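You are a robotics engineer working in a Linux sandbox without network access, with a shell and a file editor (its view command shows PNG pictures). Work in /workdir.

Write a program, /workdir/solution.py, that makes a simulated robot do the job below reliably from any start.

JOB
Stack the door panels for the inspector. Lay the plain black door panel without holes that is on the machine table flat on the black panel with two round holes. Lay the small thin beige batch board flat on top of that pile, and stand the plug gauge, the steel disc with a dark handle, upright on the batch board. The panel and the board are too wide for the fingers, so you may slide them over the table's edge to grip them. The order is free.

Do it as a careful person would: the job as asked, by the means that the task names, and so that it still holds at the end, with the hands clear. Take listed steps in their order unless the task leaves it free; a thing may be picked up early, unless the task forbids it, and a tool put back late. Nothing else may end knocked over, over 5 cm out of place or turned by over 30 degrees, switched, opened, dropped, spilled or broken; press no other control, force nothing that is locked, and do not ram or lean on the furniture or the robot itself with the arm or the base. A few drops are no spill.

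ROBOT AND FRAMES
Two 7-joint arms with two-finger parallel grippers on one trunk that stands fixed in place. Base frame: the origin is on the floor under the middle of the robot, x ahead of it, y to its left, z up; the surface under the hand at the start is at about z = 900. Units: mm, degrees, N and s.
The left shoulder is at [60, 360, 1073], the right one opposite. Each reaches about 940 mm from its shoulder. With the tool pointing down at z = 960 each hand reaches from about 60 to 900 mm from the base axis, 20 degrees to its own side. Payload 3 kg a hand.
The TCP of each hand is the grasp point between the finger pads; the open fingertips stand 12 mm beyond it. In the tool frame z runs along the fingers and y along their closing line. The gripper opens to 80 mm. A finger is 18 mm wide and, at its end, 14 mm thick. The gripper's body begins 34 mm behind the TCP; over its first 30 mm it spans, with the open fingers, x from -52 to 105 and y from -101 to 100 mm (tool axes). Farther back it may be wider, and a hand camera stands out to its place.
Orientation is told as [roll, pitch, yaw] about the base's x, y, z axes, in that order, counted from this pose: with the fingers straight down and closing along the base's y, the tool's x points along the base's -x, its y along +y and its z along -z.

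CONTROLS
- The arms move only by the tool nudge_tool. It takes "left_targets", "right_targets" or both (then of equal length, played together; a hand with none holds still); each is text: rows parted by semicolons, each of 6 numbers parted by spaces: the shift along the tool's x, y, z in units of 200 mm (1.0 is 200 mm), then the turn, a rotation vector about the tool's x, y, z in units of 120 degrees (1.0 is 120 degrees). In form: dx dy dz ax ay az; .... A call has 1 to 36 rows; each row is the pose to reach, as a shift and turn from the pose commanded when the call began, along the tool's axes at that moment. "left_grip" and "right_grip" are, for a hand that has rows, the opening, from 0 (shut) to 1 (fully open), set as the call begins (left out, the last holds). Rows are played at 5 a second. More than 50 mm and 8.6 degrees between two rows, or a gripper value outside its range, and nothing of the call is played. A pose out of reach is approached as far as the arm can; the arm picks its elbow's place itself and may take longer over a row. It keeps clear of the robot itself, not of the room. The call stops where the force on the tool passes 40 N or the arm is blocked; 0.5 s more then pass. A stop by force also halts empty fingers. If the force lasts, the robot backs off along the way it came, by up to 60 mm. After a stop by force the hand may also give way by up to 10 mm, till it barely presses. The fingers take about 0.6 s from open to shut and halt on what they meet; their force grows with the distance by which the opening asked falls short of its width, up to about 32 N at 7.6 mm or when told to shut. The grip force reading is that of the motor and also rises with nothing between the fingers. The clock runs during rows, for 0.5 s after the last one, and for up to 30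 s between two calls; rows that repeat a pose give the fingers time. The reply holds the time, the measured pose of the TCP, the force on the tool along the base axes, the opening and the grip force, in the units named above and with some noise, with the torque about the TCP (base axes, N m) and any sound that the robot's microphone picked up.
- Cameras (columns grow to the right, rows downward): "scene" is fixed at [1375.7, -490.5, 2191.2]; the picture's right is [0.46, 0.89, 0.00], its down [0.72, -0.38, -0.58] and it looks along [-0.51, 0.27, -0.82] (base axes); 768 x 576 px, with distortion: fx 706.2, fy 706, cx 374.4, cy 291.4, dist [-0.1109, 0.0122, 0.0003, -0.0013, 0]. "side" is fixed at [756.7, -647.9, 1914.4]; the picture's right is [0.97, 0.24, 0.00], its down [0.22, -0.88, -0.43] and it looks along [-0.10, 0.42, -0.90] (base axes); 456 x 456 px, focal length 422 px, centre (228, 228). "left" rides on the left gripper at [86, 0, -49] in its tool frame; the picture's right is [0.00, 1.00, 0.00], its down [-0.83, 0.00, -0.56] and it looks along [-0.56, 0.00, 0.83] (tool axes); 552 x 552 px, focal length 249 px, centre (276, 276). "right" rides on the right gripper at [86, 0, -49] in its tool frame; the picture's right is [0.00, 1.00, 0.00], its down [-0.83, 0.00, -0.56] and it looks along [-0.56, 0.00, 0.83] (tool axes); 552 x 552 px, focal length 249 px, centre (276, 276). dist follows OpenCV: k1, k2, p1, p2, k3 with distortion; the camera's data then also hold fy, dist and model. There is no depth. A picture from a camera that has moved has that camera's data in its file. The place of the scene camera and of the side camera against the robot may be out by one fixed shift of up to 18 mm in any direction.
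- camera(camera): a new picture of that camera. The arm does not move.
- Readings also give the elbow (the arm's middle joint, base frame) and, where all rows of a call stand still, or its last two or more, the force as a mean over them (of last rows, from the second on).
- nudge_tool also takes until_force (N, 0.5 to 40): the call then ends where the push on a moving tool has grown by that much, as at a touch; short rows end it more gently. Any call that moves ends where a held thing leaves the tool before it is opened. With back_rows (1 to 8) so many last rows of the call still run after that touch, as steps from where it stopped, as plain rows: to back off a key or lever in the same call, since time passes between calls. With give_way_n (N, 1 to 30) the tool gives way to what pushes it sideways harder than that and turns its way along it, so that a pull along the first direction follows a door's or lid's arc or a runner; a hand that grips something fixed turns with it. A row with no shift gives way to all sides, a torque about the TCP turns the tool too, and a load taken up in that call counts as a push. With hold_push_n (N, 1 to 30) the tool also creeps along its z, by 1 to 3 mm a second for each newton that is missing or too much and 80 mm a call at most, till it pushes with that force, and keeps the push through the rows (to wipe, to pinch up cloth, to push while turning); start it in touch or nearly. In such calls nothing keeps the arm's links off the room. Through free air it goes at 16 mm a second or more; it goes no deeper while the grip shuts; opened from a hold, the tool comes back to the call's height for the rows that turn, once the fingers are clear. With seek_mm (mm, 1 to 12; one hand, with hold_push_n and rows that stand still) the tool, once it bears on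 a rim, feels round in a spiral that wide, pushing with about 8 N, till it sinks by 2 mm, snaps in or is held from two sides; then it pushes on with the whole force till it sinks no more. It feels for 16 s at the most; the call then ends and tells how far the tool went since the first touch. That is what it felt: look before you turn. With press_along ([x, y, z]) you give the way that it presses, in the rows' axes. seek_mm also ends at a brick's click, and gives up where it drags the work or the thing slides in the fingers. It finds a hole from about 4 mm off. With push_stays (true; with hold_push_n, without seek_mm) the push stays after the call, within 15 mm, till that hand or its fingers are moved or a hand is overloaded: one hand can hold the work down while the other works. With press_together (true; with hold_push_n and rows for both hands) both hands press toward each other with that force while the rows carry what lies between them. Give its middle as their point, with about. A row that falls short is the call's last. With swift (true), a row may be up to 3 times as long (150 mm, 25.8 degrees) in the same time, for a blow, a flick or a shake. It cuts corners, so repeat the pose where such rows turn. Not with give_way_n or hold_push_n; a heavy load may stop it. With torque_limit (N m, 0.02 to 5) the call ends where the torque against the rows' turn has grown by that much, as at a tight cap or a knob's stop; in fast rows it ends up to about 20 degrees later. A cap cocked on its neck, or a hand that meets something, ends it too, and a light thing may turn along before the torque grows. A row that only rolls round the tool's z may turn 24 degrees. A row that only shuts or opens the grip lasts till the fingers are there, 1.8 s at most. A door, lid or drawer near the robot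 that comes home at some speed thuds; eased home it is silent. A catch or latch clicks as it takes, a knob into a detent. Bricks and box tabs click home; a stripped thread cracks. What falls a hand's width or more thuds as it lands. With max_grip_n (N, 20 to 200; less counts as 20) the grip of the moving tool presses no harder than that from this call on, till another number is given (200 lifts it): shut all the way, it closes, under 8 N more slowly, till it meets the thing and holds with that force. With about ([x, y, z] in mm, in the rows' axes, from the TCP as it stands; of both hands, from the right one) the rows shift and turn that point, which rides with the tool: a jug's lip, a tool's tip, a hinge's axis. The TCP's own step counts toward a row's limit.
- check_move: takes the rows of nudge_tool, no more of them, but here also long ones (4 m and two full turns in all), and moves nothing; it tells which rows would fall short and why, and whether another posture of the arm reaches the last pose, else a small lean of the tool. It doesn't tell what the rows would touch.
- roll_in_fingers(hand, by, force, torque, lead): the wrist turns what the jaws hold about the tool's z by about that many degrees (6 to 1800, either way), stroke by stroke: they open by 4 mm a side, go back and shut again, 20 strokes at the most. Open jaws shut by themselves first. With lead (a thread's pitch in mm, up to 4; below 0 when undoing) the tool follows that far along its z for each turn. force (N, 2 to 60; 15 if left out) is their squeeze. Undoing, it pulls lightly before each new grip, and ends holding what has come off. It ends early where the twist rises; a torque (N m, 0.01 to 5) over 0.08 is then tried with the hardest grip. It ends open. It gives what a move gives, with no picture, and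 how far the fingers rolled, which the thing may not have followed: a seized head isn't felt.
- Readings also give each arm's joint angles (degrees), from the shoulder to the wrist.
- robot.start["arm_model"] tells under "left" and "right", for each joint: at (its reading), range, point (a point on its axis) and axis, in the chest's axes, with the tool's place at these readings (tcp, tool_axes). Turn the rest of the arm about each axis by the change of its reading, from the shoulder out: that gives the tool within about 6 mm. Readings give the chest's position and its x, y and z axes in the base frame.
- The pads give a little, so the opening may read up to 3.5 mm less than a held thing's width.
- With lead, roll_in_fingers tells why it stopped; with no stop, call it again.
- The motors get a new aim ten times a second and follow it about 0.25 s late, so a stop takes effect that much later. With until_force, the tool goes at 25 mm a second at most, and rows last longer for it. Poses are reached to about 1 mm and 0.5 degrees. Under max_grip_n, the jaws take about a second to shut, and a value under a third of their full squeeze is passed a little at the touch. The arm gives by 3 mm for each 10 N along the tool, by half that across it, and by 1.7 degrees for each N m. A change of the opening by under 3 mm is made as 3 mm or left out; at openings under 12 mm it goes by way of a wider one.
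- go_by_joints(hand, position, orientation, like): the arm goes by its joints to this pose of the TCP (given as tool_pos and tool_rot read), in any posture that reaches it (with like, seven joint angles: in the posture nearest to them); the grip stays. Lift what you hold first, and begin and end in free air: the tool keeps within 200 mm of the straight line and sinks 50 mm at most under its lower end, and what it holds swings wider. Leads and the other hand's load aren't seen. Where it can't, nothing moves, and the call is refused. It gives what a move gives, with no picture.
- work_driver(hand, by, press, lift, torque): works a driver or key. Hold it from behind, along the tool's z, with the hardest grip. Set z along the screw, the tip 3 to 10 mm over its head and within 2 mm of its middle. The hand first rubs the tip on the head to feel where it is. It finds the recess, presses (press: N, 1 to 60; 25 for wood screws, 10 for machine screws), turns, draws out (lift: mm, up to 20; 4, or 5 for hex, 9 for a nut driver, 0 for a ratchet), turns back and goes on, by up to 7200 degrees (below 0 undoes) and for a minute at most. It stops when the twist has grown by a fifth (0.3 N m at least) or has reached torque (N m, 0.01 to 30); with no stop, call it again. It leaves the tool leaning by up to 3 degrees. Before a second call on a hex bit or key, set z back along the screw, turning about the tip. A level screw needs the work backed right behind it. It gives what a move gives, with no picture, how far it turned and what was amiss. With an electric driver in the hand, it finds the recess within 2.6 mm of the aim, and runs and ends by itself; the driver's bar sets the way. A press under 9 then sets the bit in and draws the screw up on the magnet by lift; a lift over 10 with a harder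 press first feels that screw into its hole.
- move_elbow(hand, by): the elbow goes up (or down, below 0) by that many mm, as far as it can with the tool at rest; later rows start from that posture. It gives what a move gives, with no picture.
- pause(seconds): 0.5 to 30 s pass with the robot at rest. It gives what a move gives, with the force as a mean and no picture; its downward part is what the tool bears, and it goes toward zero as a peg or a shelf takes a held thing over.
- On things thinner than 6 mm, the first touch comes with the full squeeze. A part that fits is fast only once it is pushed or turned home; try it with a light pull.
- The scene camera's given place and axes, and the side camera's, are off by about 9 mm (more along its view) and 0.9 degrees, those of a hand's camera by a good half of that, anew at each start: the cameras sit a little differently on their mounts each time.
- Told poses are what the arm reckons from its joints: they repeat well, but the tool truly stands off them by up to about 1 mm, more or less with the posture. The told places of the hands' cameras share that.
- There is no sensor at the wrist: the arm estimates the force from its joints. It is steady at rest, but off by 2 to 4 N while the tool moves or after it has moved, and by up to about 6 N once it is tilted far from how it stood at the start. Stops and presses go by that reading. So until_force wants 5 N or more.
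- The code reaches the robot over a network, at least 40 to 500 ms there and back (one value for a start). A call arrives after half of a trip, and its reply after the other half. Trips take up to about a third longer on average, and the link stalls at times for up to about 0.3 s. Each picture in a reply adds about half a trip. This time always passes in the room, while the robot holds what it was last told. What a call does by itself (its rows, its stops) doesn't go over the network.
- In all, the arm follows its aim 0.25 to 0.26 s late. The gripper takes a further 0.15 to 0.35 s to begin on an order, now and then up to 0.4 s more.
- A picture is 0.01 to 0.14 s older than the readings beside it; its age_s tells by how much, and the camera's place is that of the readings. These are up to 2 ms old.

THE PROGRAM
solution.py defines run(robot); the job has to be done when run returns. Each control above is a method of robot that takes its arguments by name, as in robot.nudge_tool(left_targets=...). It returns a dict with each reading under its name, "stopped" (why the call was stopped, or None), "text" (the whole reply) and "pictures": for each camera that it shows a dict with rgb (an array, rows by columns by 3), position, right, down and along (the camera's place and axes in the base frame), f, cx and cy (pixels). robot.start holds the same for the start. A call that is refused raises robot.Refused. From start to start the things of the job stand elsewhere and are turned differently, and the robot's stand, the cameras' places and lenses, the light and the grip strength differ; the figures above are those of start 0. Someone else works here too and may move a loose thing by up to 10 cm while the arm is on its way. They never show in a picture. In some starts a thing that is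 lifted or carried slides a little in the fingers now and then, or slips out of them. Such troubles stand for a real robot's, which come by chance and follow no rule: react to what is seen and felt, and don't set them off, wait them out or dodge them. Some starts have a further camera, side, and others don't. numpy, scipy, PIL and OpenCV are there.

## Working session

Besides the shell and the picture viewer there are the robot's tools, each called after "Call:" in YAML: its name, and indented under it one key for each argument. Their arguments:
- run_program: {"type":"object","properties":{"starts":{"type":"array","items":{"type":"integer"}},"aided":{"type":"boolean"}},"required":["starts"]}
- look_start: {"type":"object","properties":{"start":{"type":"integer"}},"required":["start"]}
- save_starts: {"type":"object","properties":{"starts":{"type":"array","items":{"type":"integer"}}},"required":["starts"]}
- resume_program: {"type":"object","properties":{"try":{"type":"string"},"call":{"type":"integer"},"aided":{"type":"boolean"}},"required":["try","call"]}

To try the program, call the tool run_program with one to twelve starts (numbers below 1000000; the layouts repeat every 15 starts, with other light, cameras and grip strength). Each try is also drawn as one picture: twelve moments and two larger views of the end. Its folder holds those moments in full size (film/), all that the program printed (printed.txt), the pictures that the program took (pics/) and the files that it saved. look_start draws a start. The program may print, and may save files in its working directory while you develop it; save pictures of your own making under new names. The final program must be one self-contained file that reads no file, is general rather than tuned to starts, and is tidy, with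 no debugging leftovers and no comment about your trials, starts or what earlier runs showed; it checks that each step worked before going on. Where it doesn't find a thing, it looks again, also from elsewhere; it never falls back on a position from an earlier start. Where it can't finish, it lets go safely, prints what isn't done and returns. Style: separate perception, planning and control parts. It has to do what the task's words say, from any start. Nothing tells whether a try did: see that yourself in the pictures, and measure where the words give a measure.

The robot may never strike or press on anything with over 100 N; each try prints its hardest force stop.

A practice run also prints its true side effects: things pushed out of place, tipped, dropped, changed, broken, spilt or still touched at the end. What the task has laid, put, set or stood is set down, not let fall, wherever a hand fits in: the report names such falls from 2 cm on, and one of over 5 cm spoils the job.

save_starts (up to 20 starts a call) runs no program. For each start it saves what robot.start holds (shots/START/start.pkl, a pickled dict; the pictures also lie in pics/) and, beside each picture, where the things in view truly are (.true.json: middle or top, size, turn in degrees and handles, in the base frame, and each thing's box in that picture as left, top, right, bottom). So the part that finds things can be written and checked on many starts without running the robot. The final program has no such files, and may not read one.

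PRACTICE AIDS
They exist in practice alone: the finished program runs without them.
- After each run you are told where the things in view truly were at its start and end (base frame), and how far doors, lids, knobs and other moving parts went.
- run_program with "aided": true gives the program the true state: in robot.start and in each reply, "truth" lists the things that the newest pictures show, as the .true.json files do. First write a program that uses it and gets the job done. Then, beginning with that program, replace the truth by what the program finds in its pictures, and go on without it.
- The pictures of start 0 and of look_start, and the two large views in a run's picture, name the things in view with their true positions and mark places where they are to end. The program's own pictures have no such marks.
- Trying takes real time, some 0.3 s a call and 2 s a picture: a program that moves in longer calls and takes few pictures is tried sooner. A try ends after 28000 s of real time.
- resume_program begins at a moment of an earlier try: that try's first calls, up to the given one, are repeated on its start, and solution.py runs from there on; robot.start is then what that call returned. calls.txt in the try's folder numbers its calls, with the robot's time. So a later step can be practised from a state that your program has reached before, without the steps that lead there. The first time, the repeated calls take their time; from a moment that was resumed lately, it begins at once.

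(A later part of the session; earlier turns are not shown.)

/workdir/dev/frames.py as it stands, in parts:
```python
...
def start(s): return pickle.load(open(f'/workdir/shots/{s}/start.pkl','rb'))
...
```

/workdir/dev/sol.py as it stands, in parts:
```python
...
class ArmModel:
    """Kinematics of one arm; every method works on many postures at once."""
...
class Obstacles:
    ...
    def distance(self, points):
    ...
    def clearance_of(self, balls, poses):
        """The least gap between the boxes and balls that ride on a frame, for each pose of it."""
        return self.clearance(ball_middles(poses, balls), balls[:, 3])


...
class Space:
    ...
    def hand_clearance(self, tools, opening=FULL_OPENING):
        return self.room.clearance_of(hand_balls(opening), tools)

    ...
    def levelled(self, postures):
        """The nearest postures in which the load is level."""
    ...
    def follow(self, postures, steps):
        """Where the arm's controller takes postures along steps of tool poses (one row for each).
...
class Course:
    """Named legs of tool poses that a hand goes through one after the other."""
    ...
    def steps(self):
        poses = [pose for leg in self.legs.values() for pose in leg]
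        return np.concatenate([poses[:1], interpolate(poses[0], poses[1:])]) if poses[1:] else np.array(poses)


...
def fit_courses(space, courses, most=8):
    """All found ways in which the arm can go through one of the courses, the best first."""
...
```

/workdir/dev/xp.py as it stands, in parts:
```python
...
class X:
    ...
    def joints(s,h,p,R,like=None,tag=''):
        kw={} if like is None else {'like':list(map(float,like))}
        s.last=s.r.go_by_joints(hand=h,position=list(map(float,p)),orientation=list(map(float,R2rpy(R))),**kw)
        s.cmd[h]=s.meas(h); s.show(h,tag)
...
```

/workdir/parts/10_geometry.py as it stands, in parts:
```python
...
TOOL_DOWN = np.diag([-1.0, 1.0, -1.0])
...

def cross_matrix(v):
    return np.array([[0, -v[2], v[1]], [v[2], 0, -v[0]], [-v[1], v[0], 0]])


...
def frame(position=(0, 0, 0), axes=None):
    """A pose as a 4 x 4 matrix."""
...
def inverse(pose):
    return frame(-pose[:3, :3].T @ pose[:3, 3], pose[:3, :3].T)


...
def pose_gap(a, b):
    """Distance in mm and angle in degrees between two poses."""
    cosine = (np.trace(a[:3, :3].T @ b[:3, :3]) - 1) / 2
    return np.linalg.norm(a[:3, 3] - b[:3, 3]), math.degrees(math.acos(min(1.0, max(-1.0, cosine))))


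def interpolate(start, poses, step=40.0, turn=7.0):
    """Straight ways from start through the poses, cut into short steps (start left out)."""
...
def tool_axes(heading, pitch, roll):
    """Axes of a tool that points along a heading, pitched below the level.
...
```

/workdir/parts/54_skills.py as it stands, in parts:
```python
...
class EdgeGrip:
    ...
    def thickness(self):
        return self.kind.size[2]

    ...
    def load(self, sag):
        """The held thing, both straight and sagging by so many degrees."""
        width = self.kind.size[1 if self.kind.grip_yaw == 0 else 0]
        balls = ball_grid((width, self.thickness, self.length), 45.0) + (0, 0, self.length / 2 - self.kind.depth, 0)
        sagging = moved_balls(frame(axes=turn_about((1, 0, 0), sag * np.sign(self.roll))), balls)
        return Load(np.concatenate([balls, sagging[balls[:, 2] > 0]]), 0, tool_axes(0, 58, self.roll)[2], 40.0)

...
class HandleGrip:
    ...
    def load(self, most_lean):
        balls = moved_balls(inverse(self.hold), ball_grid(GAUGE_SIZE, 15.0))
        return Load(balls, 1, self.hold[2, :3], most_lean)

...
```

```bash
cd /workdir; cat parts/54_skills.py
```

```text
# ======================================================================================
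# Planning: sliding, gripping and laying flat things
# ======================================================================================

HOVER = 30.0                # fingers begin and end a slide this far over the thing
TRAVEL_PER_DEGREE = 4.0     # under two fingertips a thing turns only while it travels


@dataclass(frozen=True)
class FlatKind:
    """How a panel or a board is handled."""
    size: tuple
    support: str            # what it is to lie on
    grip_yaw: float         # the fingers point this far off its long axis
    depth: float            # the gripped edge lies this far behind the TCP
    push: float             # the palm pushes it this far, to be sure of that depth
    release_tilt: float     # the least tilt at which the shut hand clears what it is laid on
    press_opening: float
    press_places: tuple     # where along its long axis it may be pressed
    recess: float
    turn_cost: float        # of each degree by which it is laid askew
    least_inside: float     # its middle stays this far inside the table's edge


FLAT_KINDS = {
    "plain": FlatKind(PANEL_SIZE, "bored", 90, PALM, 4, 26, 80, (0, -55, 55, -110, 110), PANEL_RECESS, 1.0, 22),
    "board": FlatKind(BOARD_SIZE, "plain", 0, 12, 0, 36, 44, (0,), 0, 0.2, 20),
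}


def place_of(thing):
    return np.array([*thing.middle[:2], thing.yaw])


def placed(thing, place):
    """The thing lying flat at a place (x, y, yaw), at the same height."""
    return Block(flat_frame(place[0], place[1], thing.middle[2], place[2]), thing.size)


def place_frames(places, height):
    return frames(np.column_stack([places[:, :2], np.full(len(places), height)]), turn_about(UP, places[:, 2]))


def rim_balls(size):
    balls = ball_grid(size, 15.0)
    return balls[(np.abs(balls[:, :2]) + balls[:, 3:] > np.array(size[:2]) / 2 - 1).any(1)]


class Slide:
    """Plans how a flat thing is slid by two fingertips that press on it."""

    def __init__(self, layout, name, support=None):
        self.layout, self.name, self.kind, self.support = layout, name, FLAT_KINDS[name], support
        self.thing = getattr(layout, name)
        under = ("table",) if support is None else ("table", "bored", support)
        self.around = Obstacles.of(layout, under + (name,))
        self.rim = rim_balls(self.thing.size)
        self.start = place_of(self.thing)

    def gaps(self, places):
        """How far the thing keeps from other things, and its middle inside what it lies on."""
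        poses = place_frames(places, self.thing.middle[2])
        if self.support is None:
            inside = self.layout.depth_of(poses[:, :3, 3]) - self.kind.least_inside
        else:
            support = getattr(self.layout, self.support)
            inside = (np.array(support.size[:2]) / 2 - 45
                      - np.abs(apply(inverse(support.pose), poses[:, :3, 3])[:, :2])).min(1)
        return np.array([self.around.clearance_of(self.rim, poses) - 14, inside])

    def ways(self, goal, random, count=60):
        """Free ways to the goal place as rows of x, y and yaw, the shortest first."""
        allowed = np.minimum(self.gaps(self.start[None]), 0) - 1
        turn = wrap(goal[2] - self.start[2], 180)
        ways = []
        for number in range(count):
            way_round = turn - 180 * np.sign(turn) if abs(turn) > 50 and number % 4 == 3 else turn
            corners = np.array([self.start, (*goal[:2], self.start[2] + way_round)])
            if number >= 4:
                between = corners[0] + random.random(3)[[0, 0, 2]] * (corners[1] - corners[0])
                between[:2] += random.normal(0, 2.0 * number, 2)
                corners = np.insert(corners, 1, between, axis=0)
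            corners = self._with_zigzags(corners, random.uniform(0, 360))
            ways.append((np.linalg.norm(np.diff(corners[:, :2], axis=0), axis=1).sum() + 15 * len(corners), corners))
        for _, corners in sorted(ways, key=lambda pair: pair[0]):
            places = subdivide(corners, (22, 22, 6))
            if (self.gaps(places) >= allowed).all():
                yield places

    @staticmethod
    def _with_zigzags(corners, heading):
        """Adds sideways travel where a way turns too fast for the thing to follow."""
        result = [corners[0]]
        for start, end in itertools.pairwise(corners):
            needed = TRAVEL_PER_DEGREE * (abs(end[2] - start[2]) - 2)
            for legs in itertools.count(1):
                points = np.linspace(start, end, legs + 1)
                points[1:-1] += 35 * heading_vector(heading) * (-1.0) ** np.arange(legs - 1)[:, None]
                travel = np.concatenate([[0], np.cumsum(np.linalg.norm(np.diff(points[:, :2], axis=0), axis=1))])
                if travel[-1] >= needed:
                    break
            points[:, 2] = start[2] + (end[2] - start[2]) * (travel + 1e-9) / (travel[-1] + 1e-9)
            result += list(points[1:])
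        return np.array(result)

    def holds(self, pitch):
        """Tool poses, in the thing's frame, in which both fingertips touch its top, and their costs."""
        rise = FINGERTIP * math.sin(math.radians(pitch)) + 9 * math.cos(math.radians(pitch))
        height = self.thing.size[2] / 2 - self.kind.recess + rise
        for along, heading, roll in itertools.product(self.kind.press_places, range(0, 360, 30),
                                                      (0,) if pitch == 90 else (0, 180)):
            axes = tool_axes(heading, pitch, roll)
            tip = FINGERTIP * axes[:, 2] * (1, 1, 0)
            yield frame((along, 0, height) - tip, axes), (90 - pitch) / 3 + abs(along) / 3

    def strokes(self, space, places):
        """Fits that slide the thing along the way, or along as much of it as the arm can."""
        poses = place_frames(places, self.thing.middle[2])
        clear = space.without(self.name)
        sliding = clear.holding(None)
        fits = []
        for pitch in (90, 72, 56, 42):
            runs, costs, free = [], [], []
            for hold, cost in self.holds(pitch):
                touching = poses @ hold
                hovering = touching @ frame((0, 0, HOVER / hold[2, 2]))
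                steps = self._free_steps(space, clear, touching, hovering)
                if steps > 1:
                    runs.append(np.concatenate([hovering[:1], touching]))
                    costs.append(cost)
                    free.append(steps)
            fits += self._fit_runs(sliding, runs, costs, free) if runs else []
            if any(fit.cost <= (90 - pitch) / 3 + 8 for fit in fits):
                break
        return sorted(fits, key=lambda fit: fit.cost)

    def _free_steps(self, space, clear, touching, hovering):
        """For how many steps the hand is free, both on the thing and lifted off it."""
        if space.room.clearance_of(HAND_BALLS, touching[:1])[0] < 8:
            return 0
        lifted = clear.hand_clearance(hovering, self.kind.press_opening) >= 15
        free = lifted & (clear.room.clearance_of(HAND_BALLS, touching) >= 8)
        return len(free) if free.all() else int(np.argmin(free))

    def _fit_runs(self, space, runs, costs, free):
        runs = np.array(runs)
        source, postures = starting_postures(space, runs[:, 0], 5)
        paths, clearances = space.follow(postures, runs[source])
        fits = []
        for number, path, clearance in zip(source, paths, clearances):
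            steps = min(free[number], int((clearance[1:] >= 8).sum()))
            if steps > 1:
                run = runs[number, :steps + 1]
                left = len(runs[number]) - len(run)
                course = Course({"hover": [run[0]], "touch": [run[1]], "slide": list(run[2:]),
                                 "leave": [backed_off(run[-1], -HOVER / run[-1][2, 2])]},
                                costs[number] + (70 + 150 * left / len(runs[number]) if left else 0),
                                self.kind.press_opening)
                fits.append(Fit(space.hand, course, path[:steps + 1], clearance[steps]))
        return fits


@dataclass(frozen=True)
class EdgeGrip:
    """How a flat thing sits in fingers that came level at the middle of one of its edges.

    A bed is a flat frame under the thing's middle whose x points along the fingers.
    """
    kind: FlatKind
    roll: float
    tilt: float             # at which it is carried

    @property
    def length(self):
        return self.kind.size[0 if self.kind.grip_yaw == 0 else 1]

    @property
    def thickness(self):
        return self.kind.size[2]

    def _axes(self, bed, pitch):
        axes = tool_axes(heading_of(bed[:3, 0]), pitch, self.roll)
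        return axes, axes[:, 1] * np.sign(self.roll), axes[:, 2]

    def holding(self, bed, tilt):
        """The shut hand's pose when the thing is tilted about its far lower edge."""
        axes, above, ahead = self._axes(bed, tilt)
        return frame(apply(bed, (self.length / 2, 0, 0)) - (self.length - self.kind.depth) * ahead
                     + self.thickness / 2 * above, axes)

    def bearing(self, bed, rise, pitch, insertion):
        """The open hand's pose when the near edge rests on the lower finger, so far from its tip."""
        axes, above, ahead = self._axes(bed, pitch)
        edge = apply(bed, (self.length / 2 - math.sqrt(self.length ** 2 - rise ** 2), 0, rise))
        return frame(edge + FULL_OPENING / 2 * above + (insertion - FINGERTIP) * ahead, axes)

    def load(self, sag):
        """The held thing, both straight and sagging by so many degrees."""
        width = self.kind.size[1 if self.kind.grip_yaw == 0 else 0]
        balls = ball_grid((width, self.thickness, self.length), 45.0) + (0, 0, self.length / 2 - self.kind.depth, 0)
        sagging = moved_balls(frame(axes=turn_about((1, 0, 0), sag * np.sign(self.roll))), balls)
        return Load(np.concatenate([balls, sagging[balls[:, 2] > 0]]), 0, tool_axes(0, 58, self.roll)[2], 40.0)

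    def headroom(self, sag):
        """By how much the thing is lifted so that its far edge is well clear, even if it sags."""
        sines = np.sin(np.radians([self.tilt, min(90.0, self.tilt + sag)]))
        return 40 + (self.length - self.kind.depth) * (sines[1] - sines[0])

    def pick(self, bed, sag):
        """Reaches in at an overhanging edge, tilts the thing on its far edge and lifts it."""
        bed = bed @ frame((self.kind.push, 0, 0))
        level = self.holding(bed, 0)
        tilting = [self.holding(bed, tilt) for tilt in subdivide([0, self.tilt], 7.0)[1:]]
        return Course({"ready": [backed_off(level, self.kind.depth + FINGERTIP + 22)], "reach": [level],
                       "tilt": tilting, "lift": [shifted(tilting[-1], self.headroom(sag) * UP)]})

    def lay(self, bed, sag, last_pitch=54.0):
        """Sets the far edge down, lowers the near one on the open hand's finger and draws that out."""
        low = self.kind.release_tilt
        lowering = [self.holding(bed, tilt) for tilt in subdivide([self.tilt, low], 7.0)]
        drop = math.asin((FULL_OPENING - self.thickness) / 2 / self.length)
        opened = (self.length * math.sin(math.radians(low) - drop), low, self.kind.depth + FINGERTIP - 2)
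        sine, cosine = math.sin(math.radians(last_pitch)), math.cos(math.radians(last_pitch))
        last = (3 + 14 * cosine + 14 * sine, last_pitch, 14)
        halfway = (np.array(opened) + last) / 2 + (0, (last_pitch - low) / 4, 0)
        easing = [self.bearing(bed, *state) for state in subdivide([opened, halfway, last], (15, 7, 15))[1:]]
        drawn = shifted(easing[-1], -38 * bed[:3, 0])
        return Course({"above": [shifted(lowering[0], self.headroom(sag) * UP)], "land": lowering, "ease": easing,
                       "draw": [drawn], "leave": [shifted(drawn, 45 * UP - 8 * bed[:3, 0])]})


def bed_of(thing, heading):
    return flat_frame(*thing.middle[:2], thing.middle[2] - thing.size[2] / 2, heading)


@dataclass
class Transfer:
    """How one hand takes a thing up and puts it down; a way to carry it between the two is known."""
    grip: object
    pick: Fit
    way: np.ndarray
    put: Fit


# Ever more lenient searches for a way to carry: added cost, fits tried, clearance wanted, rounds.
CARRY_TRIALS = ((0, 6, 20, 4), (20, 16, 15, 8), (50, 30, 10, 20), (130, 60, 10, 30), (200, 60, 5, 30))


def spread_out(fits, leeway, count):
    """Up to so many of the sorted fits that cost at most leeway more than the best."""
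    good = [fit for fit in fits if fit.cost <= fits[0].cost + leeway]
    return good[::math.ceil(len(good) / count)]


def plan_transfer(choices, random):
    """The best transfer that has a way to carry the thing, or None.

    Each choice is a grip, the space of an arm that holds the thing so, and the fits that pick it
    and put it down.
    """
    trials = []
    for (grip, space, picks, puts), (penalty, count, wanted, rounds) in itertools.product(choices, CARRY_TRIALS):
        if picks and puts:
            some = [spread_out(fits, 6 + penalty, count) for fits in (picks, puts)]
            trials.append((picks[0].cost + puts[0].cost + penalty, grip, space, *some, wanted, rounds))
    for _, grip, space, picks, puts, wanted, rounds in sorted(trials, key=lambda trial: trial[0]):
        found = Router(space, [fit.postures[-1] for fit in picks], [fit.postures[0] for fit in puts],
                       wanted, random).find(rounds)
        if found:
            return Transfer(grip, picks[found[1]], found[0], puts[found[2]])
    return None


class FlatTransfer:
    """Plans how a flat thing gets from the table's edge onto its support."""

    def __init__(self, spaces, name, sag, random):
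        self.spaces, self.name, self.kind, self.sag, self.random = spaces, name, FLAT_KINDS[name], sag, random
        self.layout = next(iter(spaces.values())).layout
        self.thing, self.support = getattr(self.layout, name), getattr(self.layout, self.kind.support)
        self.grips = [EdgeGrip(self.kind, roll, tilt) for tilt in (50, self.kind.release_tilt + 4) for roll in (90, -90)]
        self._lays = {}

    def loaded(self, hand, grip):
        return self.spaces[hand].without(self.name).holding(grip.load(self.sag))

    def lays(self, hand, grip):
        """The fits that lay the thing on its support, the best first."""
        if (hand, grip) not in self._lays:
            space = self.loaded(hand, grip)
            courses = [course for course in self._lay_courses(grip) if self._is_free(space, course, "ease")]
            self._lays[hand, grip] = fit_courses(space, courses)
        return self._lays[hand, grip]

    def _lay_courses(self, grip):
        recess = PANEL_RECESS if self.name == "board" else 0.0
        askews = (0, -10, 10, -22, 22, -35, 35, -50, 50, -70, 70, 90)
        for side, askew, (shift, cost) in itertools.product((0, 180), askews, ((0, 0), (30, 25), (-30, 25))):
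            heading = self.support.yaw + self.kind.grip_yaw + side + askew
            bed = flat_frame(*self.support.middle[:2], self.support.top - recess, heading) @ frame((shift, 0, 0))
            course = grip.lay(bed, self.sag)
            course.cost = cost + self.kind.turn_cost * (abs(askew) + 12 * (askew != 0)) + (50 - grip.tilt) / 2
            yield course

    @staticmethod
    def _is_free(space, course, let_go_in=None):
        """Whether the hand is free all along the course, and the load while it is held."""
        held = itertools.takewhile(lambda name: name != let_go_in, course.legs)
        poses = np.array([pose for name in held for pose in course.legs[name] if name != "ready"])
        standing = Obstacles.of(space.layout, ("table", "bored", "plain", "board"))
        return space.hand_clearance(course.steps).min() >= 0.5 and standing.clearance_of(space.load.balls, poses).min() >= 6

    def picks(self, hand, grip, places):
        """The fits that take the thing up from each of these places."""
        space = self.loaded(hand, grip)
        courses = []
        for place in places:
            heading = self.layout.inward + wrap(place[2] + self.kind.grip_yaw - self.layout.inward, 180)
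            course = grip.pick(bed_of(placed(self.thing, place), heading), self.sag)
            course.place, course.cost = place, self.place_cost(place)
            if self._is_free(space, course):
                courses.append(course)
        return fit_courses(space, courses)

    def edge_places(self):
        """Places where the thing overhangs the table's edge enough for the lower finger."""
        reach = self.grips[0].length / 2 - self.kind.depth - self.kind.push - FINGERTIP
        along = apply(inverse(self.layout.machine), self.thing.middle)[1]
        places = []
        for slant, shift in itertools.product((0, -15, 15, -30, 30, -42, 42), range(-450, 451, 45)):
            inside = reach * math.cos(math.radians(slant)) - 9 * abs(math.sin(math.radians(slant))) - 15
            places.append((*apply(self.layout.machine, (inside, along + shift, 0))[:2],
                           self.layout.inward + slant + self.kind.grip_yaw))
        slide, places = Slide(self.layout, self.name), np.array(places)
        return [place for place in places[(slide.gaps(places) >= 0).all(0)]
                if next(slide.ways(place, self.random, 16), None) is not None]

    def place_cost(self, place):
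        distance, turn = np.linalg.norm(place[:2] - self.thing.middle[:2]), abs(wrap(place[2] - self.thing.yaw, 180))
        slant = wrap(place[2] + self.kind.grip_yaw - self.layout.inward, 180)
        return 0.0 if distance + turn < 1 else 25 + distance / 10 + turn / 3 + slant ** 2 / 60

    def plan(self, places):
        """The best transfer from one of these places, or None."""
        choices = []
        for hand, grip in itertools.product(self.spaces, self.grips):
            lays = self.lays(hand, grip)
            choices.append((grip, self.loaded(hand, grip), self.picks(hand, grip, places) if lays else [], lays))
        return plan_transfer(choices, self.random)


# ======================================================================================
# Planning: the gauge
# ======================================================================================

@dataclass(frozen=True)
class HandleGrip:
    """How the gauge sits in fingers that close level across its handle."""
    pitch: float            # of the fingers when the gauge is upright
    roll: float
    short: float = 0.0      # the TCP stops this far before the handle's axis

    @property
    def hold(self):
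        """The tool's pose in the frame of the gauge's middle."""
        return backed_off(frame((0, 0, GAUGE_SIZE[2] / 2 - 22), tool_axes(0, self.pitch, self.roll)), self.short)

    def load(self, most_lean):
        balls = moved_balls(inverse(self.hold), ball_grid(GAUGE_SIZE, 15.0))
        return Load(balls, 1, self.hold[2, :3], most_lean)

    def pick(self, gauge_pose):
        grasp = gauge_pose @ self.hold
        raised = shifted(grasp, 10 * UP)
        return Course({"ready": [backed_off(grasp, 58)], "reach": [grasp], "lift": [raised, backed_off(raised, 35)]},
                      (90 - self.pitch) / 4)

    def put(self, foot, heading):
        standing = flat_frame(*(foot + GAUGE_SIZE[2] / 2 * UP), heading) @ self.hold
        return Course({"above": [shifted(standing, 35 * UP)], "land": [standing], "leave": [backed_off(standing, 62)]})


def is_upright(gauge):
    return gauge.pose[2, 2] > 0.9


class GaugeTransfer:
    """Plans how the gauge, standing or lying, gets upright onto one of some spots."""

    HEADINGS = range(0, 360, 20)

    def __init__(self, spaces, feet, random):
        self.spaces, self.feet, self.random = spaces, feet, random
        self.gauge = next(iter(spaces.values())).layout.gauge
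        if is_upright(self.gauge):
            self.grips = [HandleGrip(pitch, roll) for pitch, roll in
                          ((90, 0), (70, 0), (56, 0), (48, 0), (68, 180), (45, 180), (20, 180), (10, 180))]
            self.poses = [flat_frame(*self.gauge.middle, heading) for heading in self.HEADINGS]
        else:
            self.grips = [HandleGrip(pitch, 180, 6.0) for pitch in (20, 12)]
            axis = self.gauge.pose[:3, 2]
            level = unit(np.cross(UP, axis))
            self.poses = [frame(self.gauge.middle, np.column_stack([np.cross(level, axis), level, axis]))]

    def loaded(self, hand, grip):
        return self.spaces[hand].without("gauge").holding(grip.load(35.0 if is_upright(self.gauge) else 125.0))

    @staticmethod
    def _fit(space, courses, least):
        gaps = [space.hand_clearance(course.steps).min() for course in courses]
        return fit_courses(space, [replace(course, cost=course.cost + max(0.0, AMPLE - gap))
                                   for course, gap in zip(courses, gaps) if gap >= least], most=5)

    def puts(self, hand, grip):
        return self._fit(self.loaded(hand, grip),
                         [grip.put(foot, heading) for foot in self.feet for heading in self.HEADINGS], 8)

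    def plan(self):
        least = 3 if is_upright(self.gauge) else 0
        choices = []
        for hand, grip in itertools.product(self.spaces, self.grips):
            picks = self._fit(self.loaded(hand, grip), [grip.pick(pose) for pose in self.poses], least)
            choices.append((grip, self.loaded(hand, grip), picks, self.puts(hand, grip) if picks else []))
        return plan_transfer(choices, self.random)
```

```bash
cd /workdir; cat build.py; for f in dev/xp.py dev/frames.py dev/overlay.py dev/truth.py dev/plantest.py dev/sheets.py; do echo "### $f"; cat $f; done; python3 dev/frames.py
```

```text
import glob,sys
def source(upto='99'):
    return '\n\n'.join(open(f).read().rstrip('\n')+'\n' for f in sorted(glob.glob('/workdir/parts/*.py')) if f.split('/')[-1][:2]<=upto)
if __name__=='__main__':
    s=source(); open('/workdir/dev/sol.py','w').write(s)
    if 'lib' not in sys.argv: open('/workdir/solution.py','w').write(s)
### dev/xp.py
"""Small helpers for experiments."""
import numpy as np
from scipy.spatial.transform import Rotation as Rot
R0=np.diag([-1.,1,-1])
def rpy2R(r): return Rot.from_euler('xyz',r,degrees=True).as_matrix()@R0
def R2rpy(R): return Rot.from_matrix(R@R0.T).as_euler('xyz',degrees=True)
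def rz(a): return Rot.from_euler('z',a,degrees=True).as_matrix()
def side_R(head,pitch,sign=1):
    """tool z along heading, pitched down; y upward-ish * sign"""
    h=np.radians(head);p=np.radians(pitch)
    z=np.array([np.cos(h)*np.cos(p),np.sin(h)*np.cos(p),-np.sin(p)])
    y=sign*np.array([np.cos(h)*np.sin(p),np.sin(h)*np.sin(p),np.cos(p)])
    return np.c_[np.cross(y,z),y,z]
class X:
    def __init__(s,robot):
        s.r=robot; s.last=robot.start; s.cmd={h:s.meas(h) for h in('left','right')}
    def meas(s,h): return np.array(s.last[h+'_tool_pos'],float),rpy2R(s.last[h+'_tool_rot'])
    def rows(s,h,poses,step=45,astep=8):
        p0,Ra=s.cmd[h]; out=[]; pp,Rp=p0,Ra
        for p,R in poses:
            p=np.array(p,float); R=Rp if R is None else R
            rv=Rot.from_matrix(Rp.T@R).as_rotvec()
            n=int(max(1,np.ceil(np.linalg.norm(p-pp)/step),np.ceil(np.degrees(np.linalg.norm(rv))/astep)))
            for k in range(1,n+1):
                out.append((pp+(p-pp)*k/n,Rp@Rot.from_rotvec(rv*k/n).as_matrix()))
            pp,Rp=p,R
        return out
    def text(s,h,rows):
        p0,Ra=s.cmd[h]
        return '; '.join(' '.join('%.5f'%v for v in np.r_[Ra.T@(p-p0)/200,np.degrees(Rot.from_matrix(Ra.T@R).as_rotvec())/120]) for p,R in rows)
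    def go(s,h,poses,grip=None,step=45,astep=8,tag='',**kw):
        rows=s.rows(h,poses,step,astep)
        while rows:
            part,rows=rows[:36],rows[36:]
            a={h+'_targets':s.text(h,part)}
            if grip is not None:a[h+'_grip']=grip
            s.last=s.r.nudge_tool(**a,**kw)
            s.cmd[h]=part[-1]
            if s.last['stopped']:
                s.cmd[h]=s.meas(h); break
        s.show(h,tag); return s.last
    def joints(s,h,p,R,like=None,tag=''):
        kw={} if like is None else {'like':list(map(float,like))}
        s.last=s.r.go_by_joints(hand=h,position=list(map(float,p)),orientation=list(map(float,R2rpy(R))),**kw)
        s.cmd[h]=s.meas(h); s.show(h,tag)
    def show(s,h,tag):
        L=s.last
        print(tag,'t',L['time_s'],'p',L[h+'_tool_pos'],'r',L[h+'_tool_rot'],'F',L[h+'_force'],'T',L[h+'_torque'],'w',L[h+'_width'],L[h+'_gripper_force'],'q',L[h+'_joint angles'],'stop',L['stopped'],'pics',list(L.get('pictures',{})))
    def truth(s,name,cam='scene'):
        r=s.r.camera(camera=cam)
        for t in r.get('truth',[]):
            if t['name']==name: print('   truth',name,t['centre'],t['yaw'],t['tilt'],t['foot_top_z']); return t
### dev/frames.py
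"""True machine frames and things of the saved starts (development only)."""
import json,glob,pickle,numpy as np
YAW={1:-45,3:-45,4:-45,7:-45,8:-45,2:45}
def things(s):
    T={}
    for f in glob.glob(f'/workdir/shots/{s}/pics/*.true.json'):
        for t in json.load(open(f))['things']: T[t['name']]=t
    return T
def frame(s):
    s%=15
    T=things(s); a=np.radians(YAW.get(s,0)); R=np.array([[np.cos(a),-np.sin(a),0],[np.sin(a),np.cos(a),0],[0,0,1]])
    for n,(u,v) in {'second cup bit':(146,0),'second boring head':(144,0),'bore button':(554,-414)}.items():
        if n in T:
            m=R.T@np.array(T[n]['centre']); e=round((m[0]-u)/50)*50; v0=round((m[1]-v-9)/50)*50+9
            return R,R@np.array([e,v0,0.]),YAW.get(s,0),e,v0
def start(s): return pickle.load(open(f'/workdir/shots/{s}/start.pkl','rb'))
def project(c,P):
    d=np.asarray(P,float)-c['position']; z=d@np.array(c['along']); x=d@np.array(c['right'])/z; y=d@np.array(c['down'])/z
    r2=x*x+y*y
    if 'dist' in c:
        k1,k2,p1,p2,k3=c['dist']; g=1+k1*r2+k2*r2**2+k3*r2**3
        x,y=x*g+2*p1*x*y+p2*(r2+2*x*x),y*g+p1*(r2+2*y*y)+2*p2*x*y
    return np.stack([c['f']*x+c['cx'],c.get('fy',c['f'])*y+c['cy']],-1),np.where(r2<3,z,-1)
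if __name__=='__main__':
    for s in range(15):
        R,o,y,e,v0=frame(s); T=things(s)
        f=lambda n:'%4.0f %5.0f %3.0f'%(*(R.T@(np.array(T[n]['centre'])-o))[:2],(T[n]['yaw']-y)%180)
        sh=lambda k:'%4.0f %5.0f'%tuple((R.T@(np.array([60,360*k,0])-o))[:2])
        print('%2d yaw %3d e %d v0 %d | L %s R %s | panel %s | bored %s | board %s | gauge %s'%(s,y,e,v0,sh(1),sh(-1),f('door panel'),f('bored door panel'),f('batch board'),f('plug gauge')[:10]))
### dev/overlay.py
import sys,json,glob,cv2; sys.path.insert(0,'/workdir/dev')
from frames import *
def loadpic(path):
    c={k:(np.array(v) if isinstance(v,list) else v) for k,v in json.load(open(path[:-4]+'.json')).items()}
    c['rgb']=cv2.imread(path)[...,::-1].copy(); return c
def line(im,c,a,b,col,k=1):
    P=np.linspace(a,b,40); px,z=project(c,P)
    for i in range(39):
        if z[i]>20 and z[i+1]>20: cv2.line(im,tuple(np.int32((px[i]+.5)*k*16-8)),tuple(np.int32((px[i+1]+.5)*k*16-8)),col,1,cv2.LINE_AA,4)
def box(im,c,R,o,b,col,k=1):
    lo,hi=np.array(b[0::2],float),np.array(b[1::2],float)
    C=[np.where([i&1,i&2,i&4],hi,lo) for i in range(8)]
    for i in range(8):
        for j in(1,2,4):
            if not i&j: line(im,c,R@C[i]+o,R@C[i|j]+o,col,k)
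def ray(c,px):
    x=(px[0]-c['cx'])/c['f'];y=(px[1]-c['cy'])/c.get('fy',c['f'])
    if 'dist' in c:
        x,y=cv2.undistortPoints(np.array([[[x,y]]]),np.eye(3),np.array(c['dist']))[0,0]
    d=c['along']+x*c['right']+y*c['down']; return d/np.linalg.norm(d)
def sheet(ims,cols,path):
    h=max(i.shape[0] for i in ims);w=max(i.shape[1] for i in ims); W=np.zeros((h*((len(ims)+cols-1)//cols),w*cols,3),np.uint8)
    for n,i in enumerate(ims): W[h*(n//cols):h*(n//cols)+i.shape[0],w*(n%cols):w*(n%cols)+i.shape[1]]=i
    cv2.imwrite(path,W[...,::-1])
### dev/truth.py
import sys; sys.path.insert(0,'/workdir/dev')
from frames import frame as mframe, things, start
import sol, numpy as np
NAMES={'plain':'door panel','bored':'bored door panel','board':'batch board','gauge':'plug gauge'}
def block(t): return sol.Block(sol.flat_frame(*t['centre'],t['yaw']),tuple(t['size']))
def layout(s):
    R,o,y,e,v0=mframe(s); T=things(s%15)
    return sol.Layout(sol.frame(o+[0,0,900],R),**{k:block(T[n]) for k,n in NAMES.items()})
def models(s):
    d=start(s); return {h:sol.ArmModel(d['arm_model'][h],sol.frame(d['chest position'])) for h in sol.HANDS}
### dev/plantest.py
import truth,sol,numpy as np,time,sys
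from sol import *
def rested(s):
    rng=np.random.default_rng(0)
    L=truth.layout(s); M=truth.models(s); d=truth.start(s); Q={h:np.array(d[h+'_joint angles']) for h in HANDS}
    for h,o in (HANDS,HANDS[::-1]):
        Q[h]=rest_fits(Space(h,M[h],L,robot_balls(M[o],Q[o])))[0].postures[0]
    return L,M,Q
def spaces(L,M,Q): return {h:Space(h,M[h],L,robot_balls(M[o],Q[o])) for h,o in (HANDS,HANDS[::-1])}
def uv(L,p): return '(%.0f,%.0f,%.0f)'%(*apply(inverse(L.machine),(p[0],p[1],0))[:2],wrap(p[2]-L.inward))
def stacked(L,name):
    sup=getattr(L,FLAT_KINDS[name].support); th=getattr(L,name)
    return replace(L,**{name:Block(flat_frame(*sup.middle[:2],sup.top+th.size[2]/2-(2.4 if name=='board' else 0),sup.yaw),th.size)})
if __name__=='__main__':
  for s in map(int,sys.argv[1:]):
    L,M,Q=rested(s); rng=np.random.default_rng(0)
    for name in ('plain','board'):
        S=spaces(L,M,Q); t=time.time()
        ft=FlatTransfer(S,name,15 if name=='plain' else 5,rng); sl=Slide(L,name); msg='NONE'
        tr=ft.plan(ft.edge_places()); t1=time.time()-t
        if tr:
            way=next(sl.ways(tr.pick.course.place,rng),None)
            st=way is not None and sorted([f for h in HANDS for f in sl.strokes(S[h],way)],key=lambda f:f.cost)
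            hd=heading_of(tr.put.course.steps[0][:3,2]); sp=ft.loaded(tr.pick.hand,tr.grip)
            msg='%s roll %d tilt %d spot %s cl %.0f | lay head %.0f cost %.0f cl %.0f | carry %d cl %.0f z %.0f | way %s stroke %s t1 %.1f'%(tr.pick.hand,tr.grip.roll,tr.grip.tilt,uv(L,tr.pick.course.place),tr.pick.clearance,wrap(hd-L.inward),tr.put.course.cost,tr.put.clearance,len(tr.way),sp.clearance(tr.way).min(),sp.model.tools(tr.way)[:,2,3].max(),way is not None and len(way),st and '%s %d cost %.0f cl %.0f'%(st[0].hand,len(st[0].postures)-1,st[0].course.cost,st[0].clearance),t1)
        print(s,name,msg,'t %.1f'%(time.time()-t),flush=True)
        L=stacked(L,name)
    S=spaces(L,M,Q); t=time.time(); tr=GaugeTransfer(S,[np.array([*L.board.middle[:2],L.board.top])],rng).plan()
    print(s,'gauge',tr and (tr.pick.hand,tr.grip,round(tr.pick.clearance),round(tr.put.clearance),len(tr.way)),'t %.1f'%(time.time()-t))
### dev/sheets.py
import sys; sys.path.insert(0,'/workdir/dev')
from overlay import *
cam=sys.argv[1]; ss=[int(a) for a in sys.argv[2:]]
ims=[]
for s in ss:
    d=start(s)
    im=d['pictures'][cam]['rgb'].copy() if cam in d['pictures'] else np.zeros((10,10,3),np.uint8)
    cv2.putText(im,str(s),(5,20),0,.7,(255,255,0),2); ims.append(im)
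sheet(ims,2 if cam=='scene' else 3,'/workdir/out/sheet.png')
 0 yaw   0 e 550 v0 359 | L -490     1 R -490  -719 | panel  104    97  68 | bored  112  -369 102 | board  206  -881  67 | gauge  302  -462
 1 yaw -45 e 500 v0 309 | L -712   -12 R -203  -521 | panel  130    71 161 | bored  188  -501  59 | board   54  -857  40 | gauge  210  -231
 2 yaw  45 e 500 v0 359 | L -203  -147 R -712  -656 | panel  153   -82  12 | bored  164  -490  88 | board  211  -903  44 | gauge  533  -421
 3 yaw -45 e 450 v0 409 | L -662  -112 R -153  -621 | panel  162    27 119 | bored  141  -458  84 | board   61  -792 163 | gauge  360  -591
 4 yaw -45 e 550 v0 359 | L -762   -62 R -253  -571 | panel  130   -12 150 | bored  140  -526  75 | board  136  -810   4 | gauge  517  -440
 5 yaw   0 e 500 v0 409 | L -440   -49 R -440  -769 | panel   97   -40  79 | bored  166  -565 108 | board  111  -944   7 | gauge  404  -214
 6 yaw   0 e 400 v0 459 | L -340   -99 R -340  -819 | panel  136    55  26 | bored  201  -634   0 | board   71  -955  25 | gauge  371  -453
 7 yaw -45 e 550 v0 409 | L -762  -112 R -253  -621 | panel  117    94  59 | bored  196  -497  84 | board   82  -775  20 | gauge  215  -234
 8 yaw -45 e 550 v0 359 | L -762   -62 R -253  -571 | panel  137    73 143 | bored  116  -549  92 | board   64  -901  57 | gauge  303  -220
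 9 yaw   0 e 450 v0 309 | L -390    51 R -390  -669 | panel  119   -73  65 | bored  129  -499  84 | board   72  -863  40 | gauge  370  -584
10 yaw   0 e 450 v0 609 | L -390  -249 R -390  -969 | panel  159    -5  92 | bored  155  -665 130 | board   57  -999  25 | gauge  420  -421
11 yaw   0 e 350 v0 409 | L -290   -49 R -290  -769 | panel  210    72  82 | bored  295  -585 101 | board  188  -880  23 | gauge  292  -218
12 yaw   0 e 350 v0 509 | L -290  -149 R -290  -869 | panel  128   -63 122 | bored   93  -485  95 | board   51  -769 172 | gauge  514  -535
13 yaw   0 e 500 v0 359 | L -440     1 R -440  -719 | panel  123   -18 129 | bored  147  -454  83 | board  110  -774  55 | gauge  405  -565
14 yaw   0 e 350 v0 309 | L -290    51 R -290  -669 | panel  126    10 156 | bored  370  -586 179 | board   63  -720  67 | gauge  252  -301
```

View /workdir/start0/pics/000_scene.png

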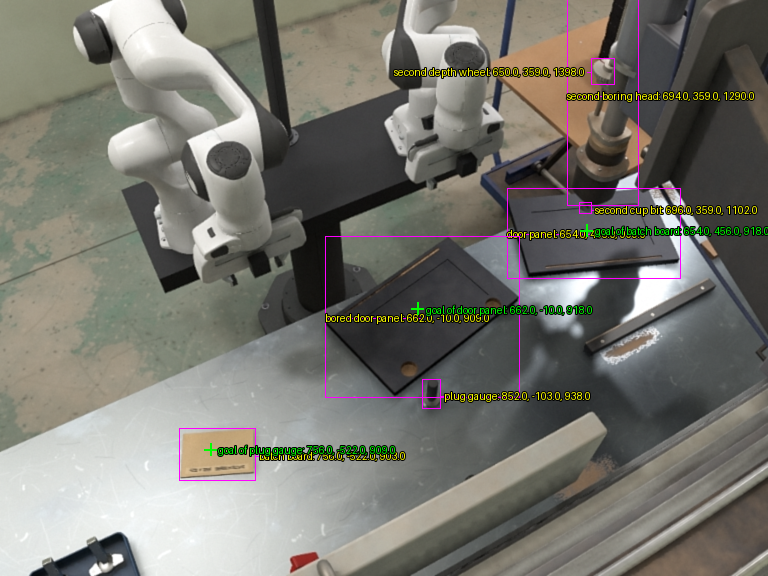

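```bash
cd /workdir
cat > parts/56_looks.py <<'EOF'
# ======================================================================================
# Planning: where to look from
# ======================================================================================

SIGHT_LINE = np.array([-0.293, 0.0, 0.956])     # in the tool frame: the middle of what the fingers leave free


def look_fits(space, points, distance, shun=()):
    """Fits that show the points to the hand's camera from about that far, and not from the shunned places."""
    middle, courses = points.mean(0), []
    for heading, (pitch, roll), farther in itertools.product(
            range(0, 360, 30), ((90, 0), (75, 0), (60, 0), (73, 180), (55, 180), (40, 180), (25, 180)), (0, -70, 70)):
        axes = tool_axes(heading, pitch, roll)
        sight = axes @ SIGHT_LINE
        eye = middle - (distance + farther) * sight
        cost = math.degrees(math.acos(-sight[2])) / 1.5 + abs(farther) / 7
        cost += sum(max(0.0, 250 - np.linalg.norm(eye - place)) for place in shun)
        rays = points + np.linspace(0.1, 1, 24)[:, None, None] * (eye - points)
        cost += 150 * (space.room.distance(rays) < 0).any(0).mean()
        courses.append(Course({"look": [frame(eye - axes @ HAND_CAMERA[:3, 3], axes)]}, cost))
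    gaps = space.hand_clearance(np.array([course.steps[0] for course in courses]))
    return fit_courses(space, [course for course, gap in zip(courses, gaps) if gap >= AMPLE + 10], most=4)
EOF
cat > parts/70_control.py <<'EOF'
# ======================================================================================
# Control: the arms
# ======================================================================================

class Setback(Exception):
    """A step has not worked; the job goes on from a new look at the table."""


class Body:
    """The robot's controls and its latest readings."""

    def __init__(self, robot):
        self.robot, self.readings = robot, dict(robot.start)
        chest = frame(robot.start["chest position"], np.array(robot.start["chest axes"], float).T)
        self.arms = {hand: Arm(self, hand, ArmModel(robot.start["arm_model"][hand], chest)) for hand in HANDS}

    def call(self, control, **arguments):
        reply = getattr(self.robot, control)(**arguments)
        self.readings.update(reply)
        return reply

    def other(self, hand):
        return self.arms[HANDS[1 - HANDS.index(hand)]]


class Arm:
    """One arm, moved through tool poses of the base frame."""

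    ROWS_PER_CALL = 36
    STRAY = 10.0            # degrees by which a joint may leave a planned way

    def __init__(self, body, hand, model):
        self.body, self.hand, self.model = body, hand, model
        self.aim = self.pose            # the commanded pose
        self.opening = self.width       # the commanded opening
        self.least_width = None         # while it holds something: under this width the thing is gone

    def _reading(self, name):
        return self.body.readings[f"{self.hand}_{name}"]

    @property
    def pose(self):
        turn = Rotation.from_euler("xyz", self._reading("tool_rot"), degrees=True)
        return frame(self._reading("tool_pos"), turn.as_matrix() @ TOOL_DOWN)

    @property
    def posture(self):
        return np.array(self._reading("joint angles"), float)

    @property
    def width(self):
        return self._reading("width")

    @property
    def grip_force(self):
        return self._reading("gripper_force")

    def _check_hold(self):
        if self.least_width is not None and self.width < self.least_width:
            self.least_width = None
            raise Setback("the held thing has slipped out of the fingers")

    def play(self, poses, **options):
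        """Plays poses as rows; tells whether all of them were reached."""
        while len(poses):
            relative = inverse(self.aim) @ poses[:self.ROWS_PER_CALL]
            turns = Rotation.from_matrix(relative[:, :3, :3]).as_rotvec(degrees=True)
            count = max(1, leading(np.linalg.norm(turns, axis=1) < 100))
            rows = np.column_stack([relative[:count, :3, 3] / 200, turns[:count] / 120])
            reply = self.body.call("nudge_tool", **options, **{
                f"{self.hand}_targets": "; ".join(" ".join(f"{number:.5f}" for number in row) for row in rows),
                f"{self.hand}_grip": min(1.0, self.opening / FULL_OPENING)})
            cut_short = bool(reply["stopped"]) or any("out of reach" in key for key in reply)
            self.aim = self.pose if cut_short else poses[count - 1]
            self._check_hold()
            if cut_short:
                return False
            poses = poses[count:]
        return True

    def try_move(self, poses, step=25.0, turn=5.0, **options):
        return self.play(interpolate(self.aim, poses, step, turn), **options)

    def move(self, poses, step=25.0, turn=5.0, **options):
        if not self.try_move(poses, step, turn, **options):
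            raise Setback(f"the {self.hand} hand was held up on its way")

    def set_opening(self, opening, rows=4):
        """Opens or shuts the fingers and gives them time for it."""
        self.opening = opening
        self.play(np.array([self.aim] * rows))

    def take_hold(self, thickness):
        """Shuts the fingers; tells whether they hold something of about that thickness."""
        self.set_opening(0.0, rows=7)
        if thickness - 4.5 <= self.width <= thickness + 6:
            self.least_width = self.width / 2
        return self.least_width is not None

    def let_go(self, *openings):
        self.least_width = None
        for opening in openings:
            self.set_opening(opening, rows=3)

    def travel(self, space, way):
        """Follows a planned way: by rows where the arm keeps to it by itself, else by its joints."""
        pace = 1.0 if space.load is None else 0.6
        way = self._paced(space, way, pace)
        while len(way):
            tools = self.model.tools(way)
            needed = np.minimum(np.minimum.accumulate(space.clearance(way)), min(15, space.clearance(self.posture[None])[0])) - 6
            path, clearance = space.follow(self.posture[None], tools[None, :self.ROWS_PER_CALL])
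            free = clearance[0] >= needed[:self.ROWS_PER_CALL]
            count = leading(free & (np.abs(path[0] - way[:self.ROWS_PER_CALL]).max(1) < self.STRAY))
            if count < min(4, len(way)):
                hopped = self._hop_along(space, way, needed, 25 * pace)
                if hopped:
                    way = way[hopped:]
                    continue
                count = leading(free[:4])
            if not count:
                raise Setback(f"the {self.hand} arm does not follow its way")
            self.move(tools[:count], 45, 7.5)
            way = way[count:]

    def _paced(self, space, way, pace):
        """The way cut into the steps of one row each; they are shorter where it is narrow."""
        way = np.concatenate([[self.posture], way[1:] if len(way) > 1 else way])
        tools = self.model.tools(way)
        gaps = np.array([pose_gap(a, b) for a, b in itertools.pairwise(tools)]) / (38, 6)
        rows = np.maximum(gaps.max(1), np.abs(np.diff(way, axis=0)).max(1) / 6)
        rows /= np.minimum(pace, np.clip(space.clearance(way[1:]) / AMPLE, 0.4, 1))
        marks = np.concatenate([[0], np.cumsum(rows + 1e-6)])
        wanted = np.linspace(0, marks[-1], math.ceil(marks[-1]) + 1)[1:]
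        return np.column_stack([np.interp(wanted, marks, joint) for joint in way.T])

    def _hop_along(self, space, way, needed, longest):
        """Goes by the joints as far along the way as a free straight line leads; gives how far."""
        for count in range(max(1, leading(np.abs(way - self.posture).max(1) <= longest)), 0, -1):
            line = np.linspace(self.posture, way[count - 1], 8)
            level = np.abs(space.levelled(line) - line).max() < 4
            if count == 1 or level and space.clearance(line).min() >= needed[count - 1] + 3:
                return count if self.hop(way[count - 1]) else 0
        return 0

    def hop(self, posture):
        """Goes to a nearby posture by the joints; tells whether the robot agreed to that."""
        tool = self.model.tool(posture)
        turn = Rotation.from_matrix(tool[:3, :3] @ TOOL_DOWN).as_euler("xyz", degrees=True)
        try:
            reply = self.body.call("go_by_joints", hand=self.hand, position=tool[:3, 3].tolist(),
                                   orientation=turn.tolist(), like=posture.tolist())
        except self.body.robot.Refused:
            return False
        self.aim = self.pose if reply["stopped"] else tool
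        self._check_hold()
        if reply["stopped"]:
            raise Setback(f"the {self.hand} arm was held up on its way")
        return True
EOF
python3 - <<'EOF'
import re
p='/workdir/parts/10_geometry.py'; s=open(p).read()
s=s.replace('''def cross_matrix(v):''','''def leading(flags):
    """How many of the flags are true before the first that is not."""
    return len(flags) if np.all(flags) else int(np.argmin(flags))


def cross_matrix(v):''')
open(p,'w').write(s)
p='/workdir/parts/54_skills.py'; s=open(p).read()
s=s.replace('''        free = lifted & (clear.room.clearance_of(HAND_BALLS, touching) >= 8)
        return len(free) if free.all() else int(np.argmin(free))
''','''        return leading(lifted & (clear.room.clearance_of(HAND_BALLS, touching) >= 8))
''')
open(p,'w').write(s)
EOF
python3 - <<'EOF'
import pickle
d=pickle.load(open('/workdir/shots/0/start.pkl','rb')); print([k for k in d]); print({k:(v if k!='rgb' else v.shape) for k,v in d['pictures']['left'].items()})
EOF
ls runs/006_start0 runs/006_start0/pics | head -40; cat runs/006_start0/pics/$(ls runs/006_start0/pics | grep json | head -1) | head -c 1500
```

```text
['stopped', 'text', 'time_s', 'left_tool_pos', 'left_tool_rot', 'left_force', 'left_torque', 'left_width', 'left_gripper_force', 'left_joint angles', 'left_elbow', 'right_tool_pos', 'right_tool_rot', 'right_force', 'right_torque', 'right_width', 'right_gripper_force', 'right_joint angles', 'right_elbow', 'chest position', 'chest axes', 'pictures', 'arm_model']
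{'position': array([ 472.5,  103.6, 1222.4]), 'right': array([-0.001,  1.   ,  0.   ]), 'down': array([8.281e-01, 8.000e-04, 5.606e-01]), 'along': array([ 5.606e-01,  6.000e-04, -8.281e-01]), 'f': 248.7, 'cx': 276.0, 'cy': 276.0, 'age_s': 0.043, 'rgb': (552, 552, 3)}
runs/006_start0:
calls.txt
film
film.png
pics
printed.txt
solution.py

runs/006_start0/pics:
000_left.json
000_left.png
000_right.json
000_right.png
000_scene.json
000_scene.png
000_side.json
000_side.png
003_left.json
003_left.png
006_left.json
006_left.png
008_left.json
008_left.png
010_left.json
010_left.png
013_left.json
013_left.png
015_left.json
015_left.png
017_left.json
017_left.png
020_left.json
020_left.png
022_left.json
022_left.png
025_left.json
025_left.png
027_left.json
027_left.png
030_right.json
{"position": [472.5, 103.6, 1222.4], "right": [-0.001, 1.0, 0.0], "down": [0.8281, 0.0008, 0.5606], "along": [0.5606, 0.0006, -0.8281], "f": 248.7, "cx": 276.0, "cy": 276.0, "age_s": 0.043}
```

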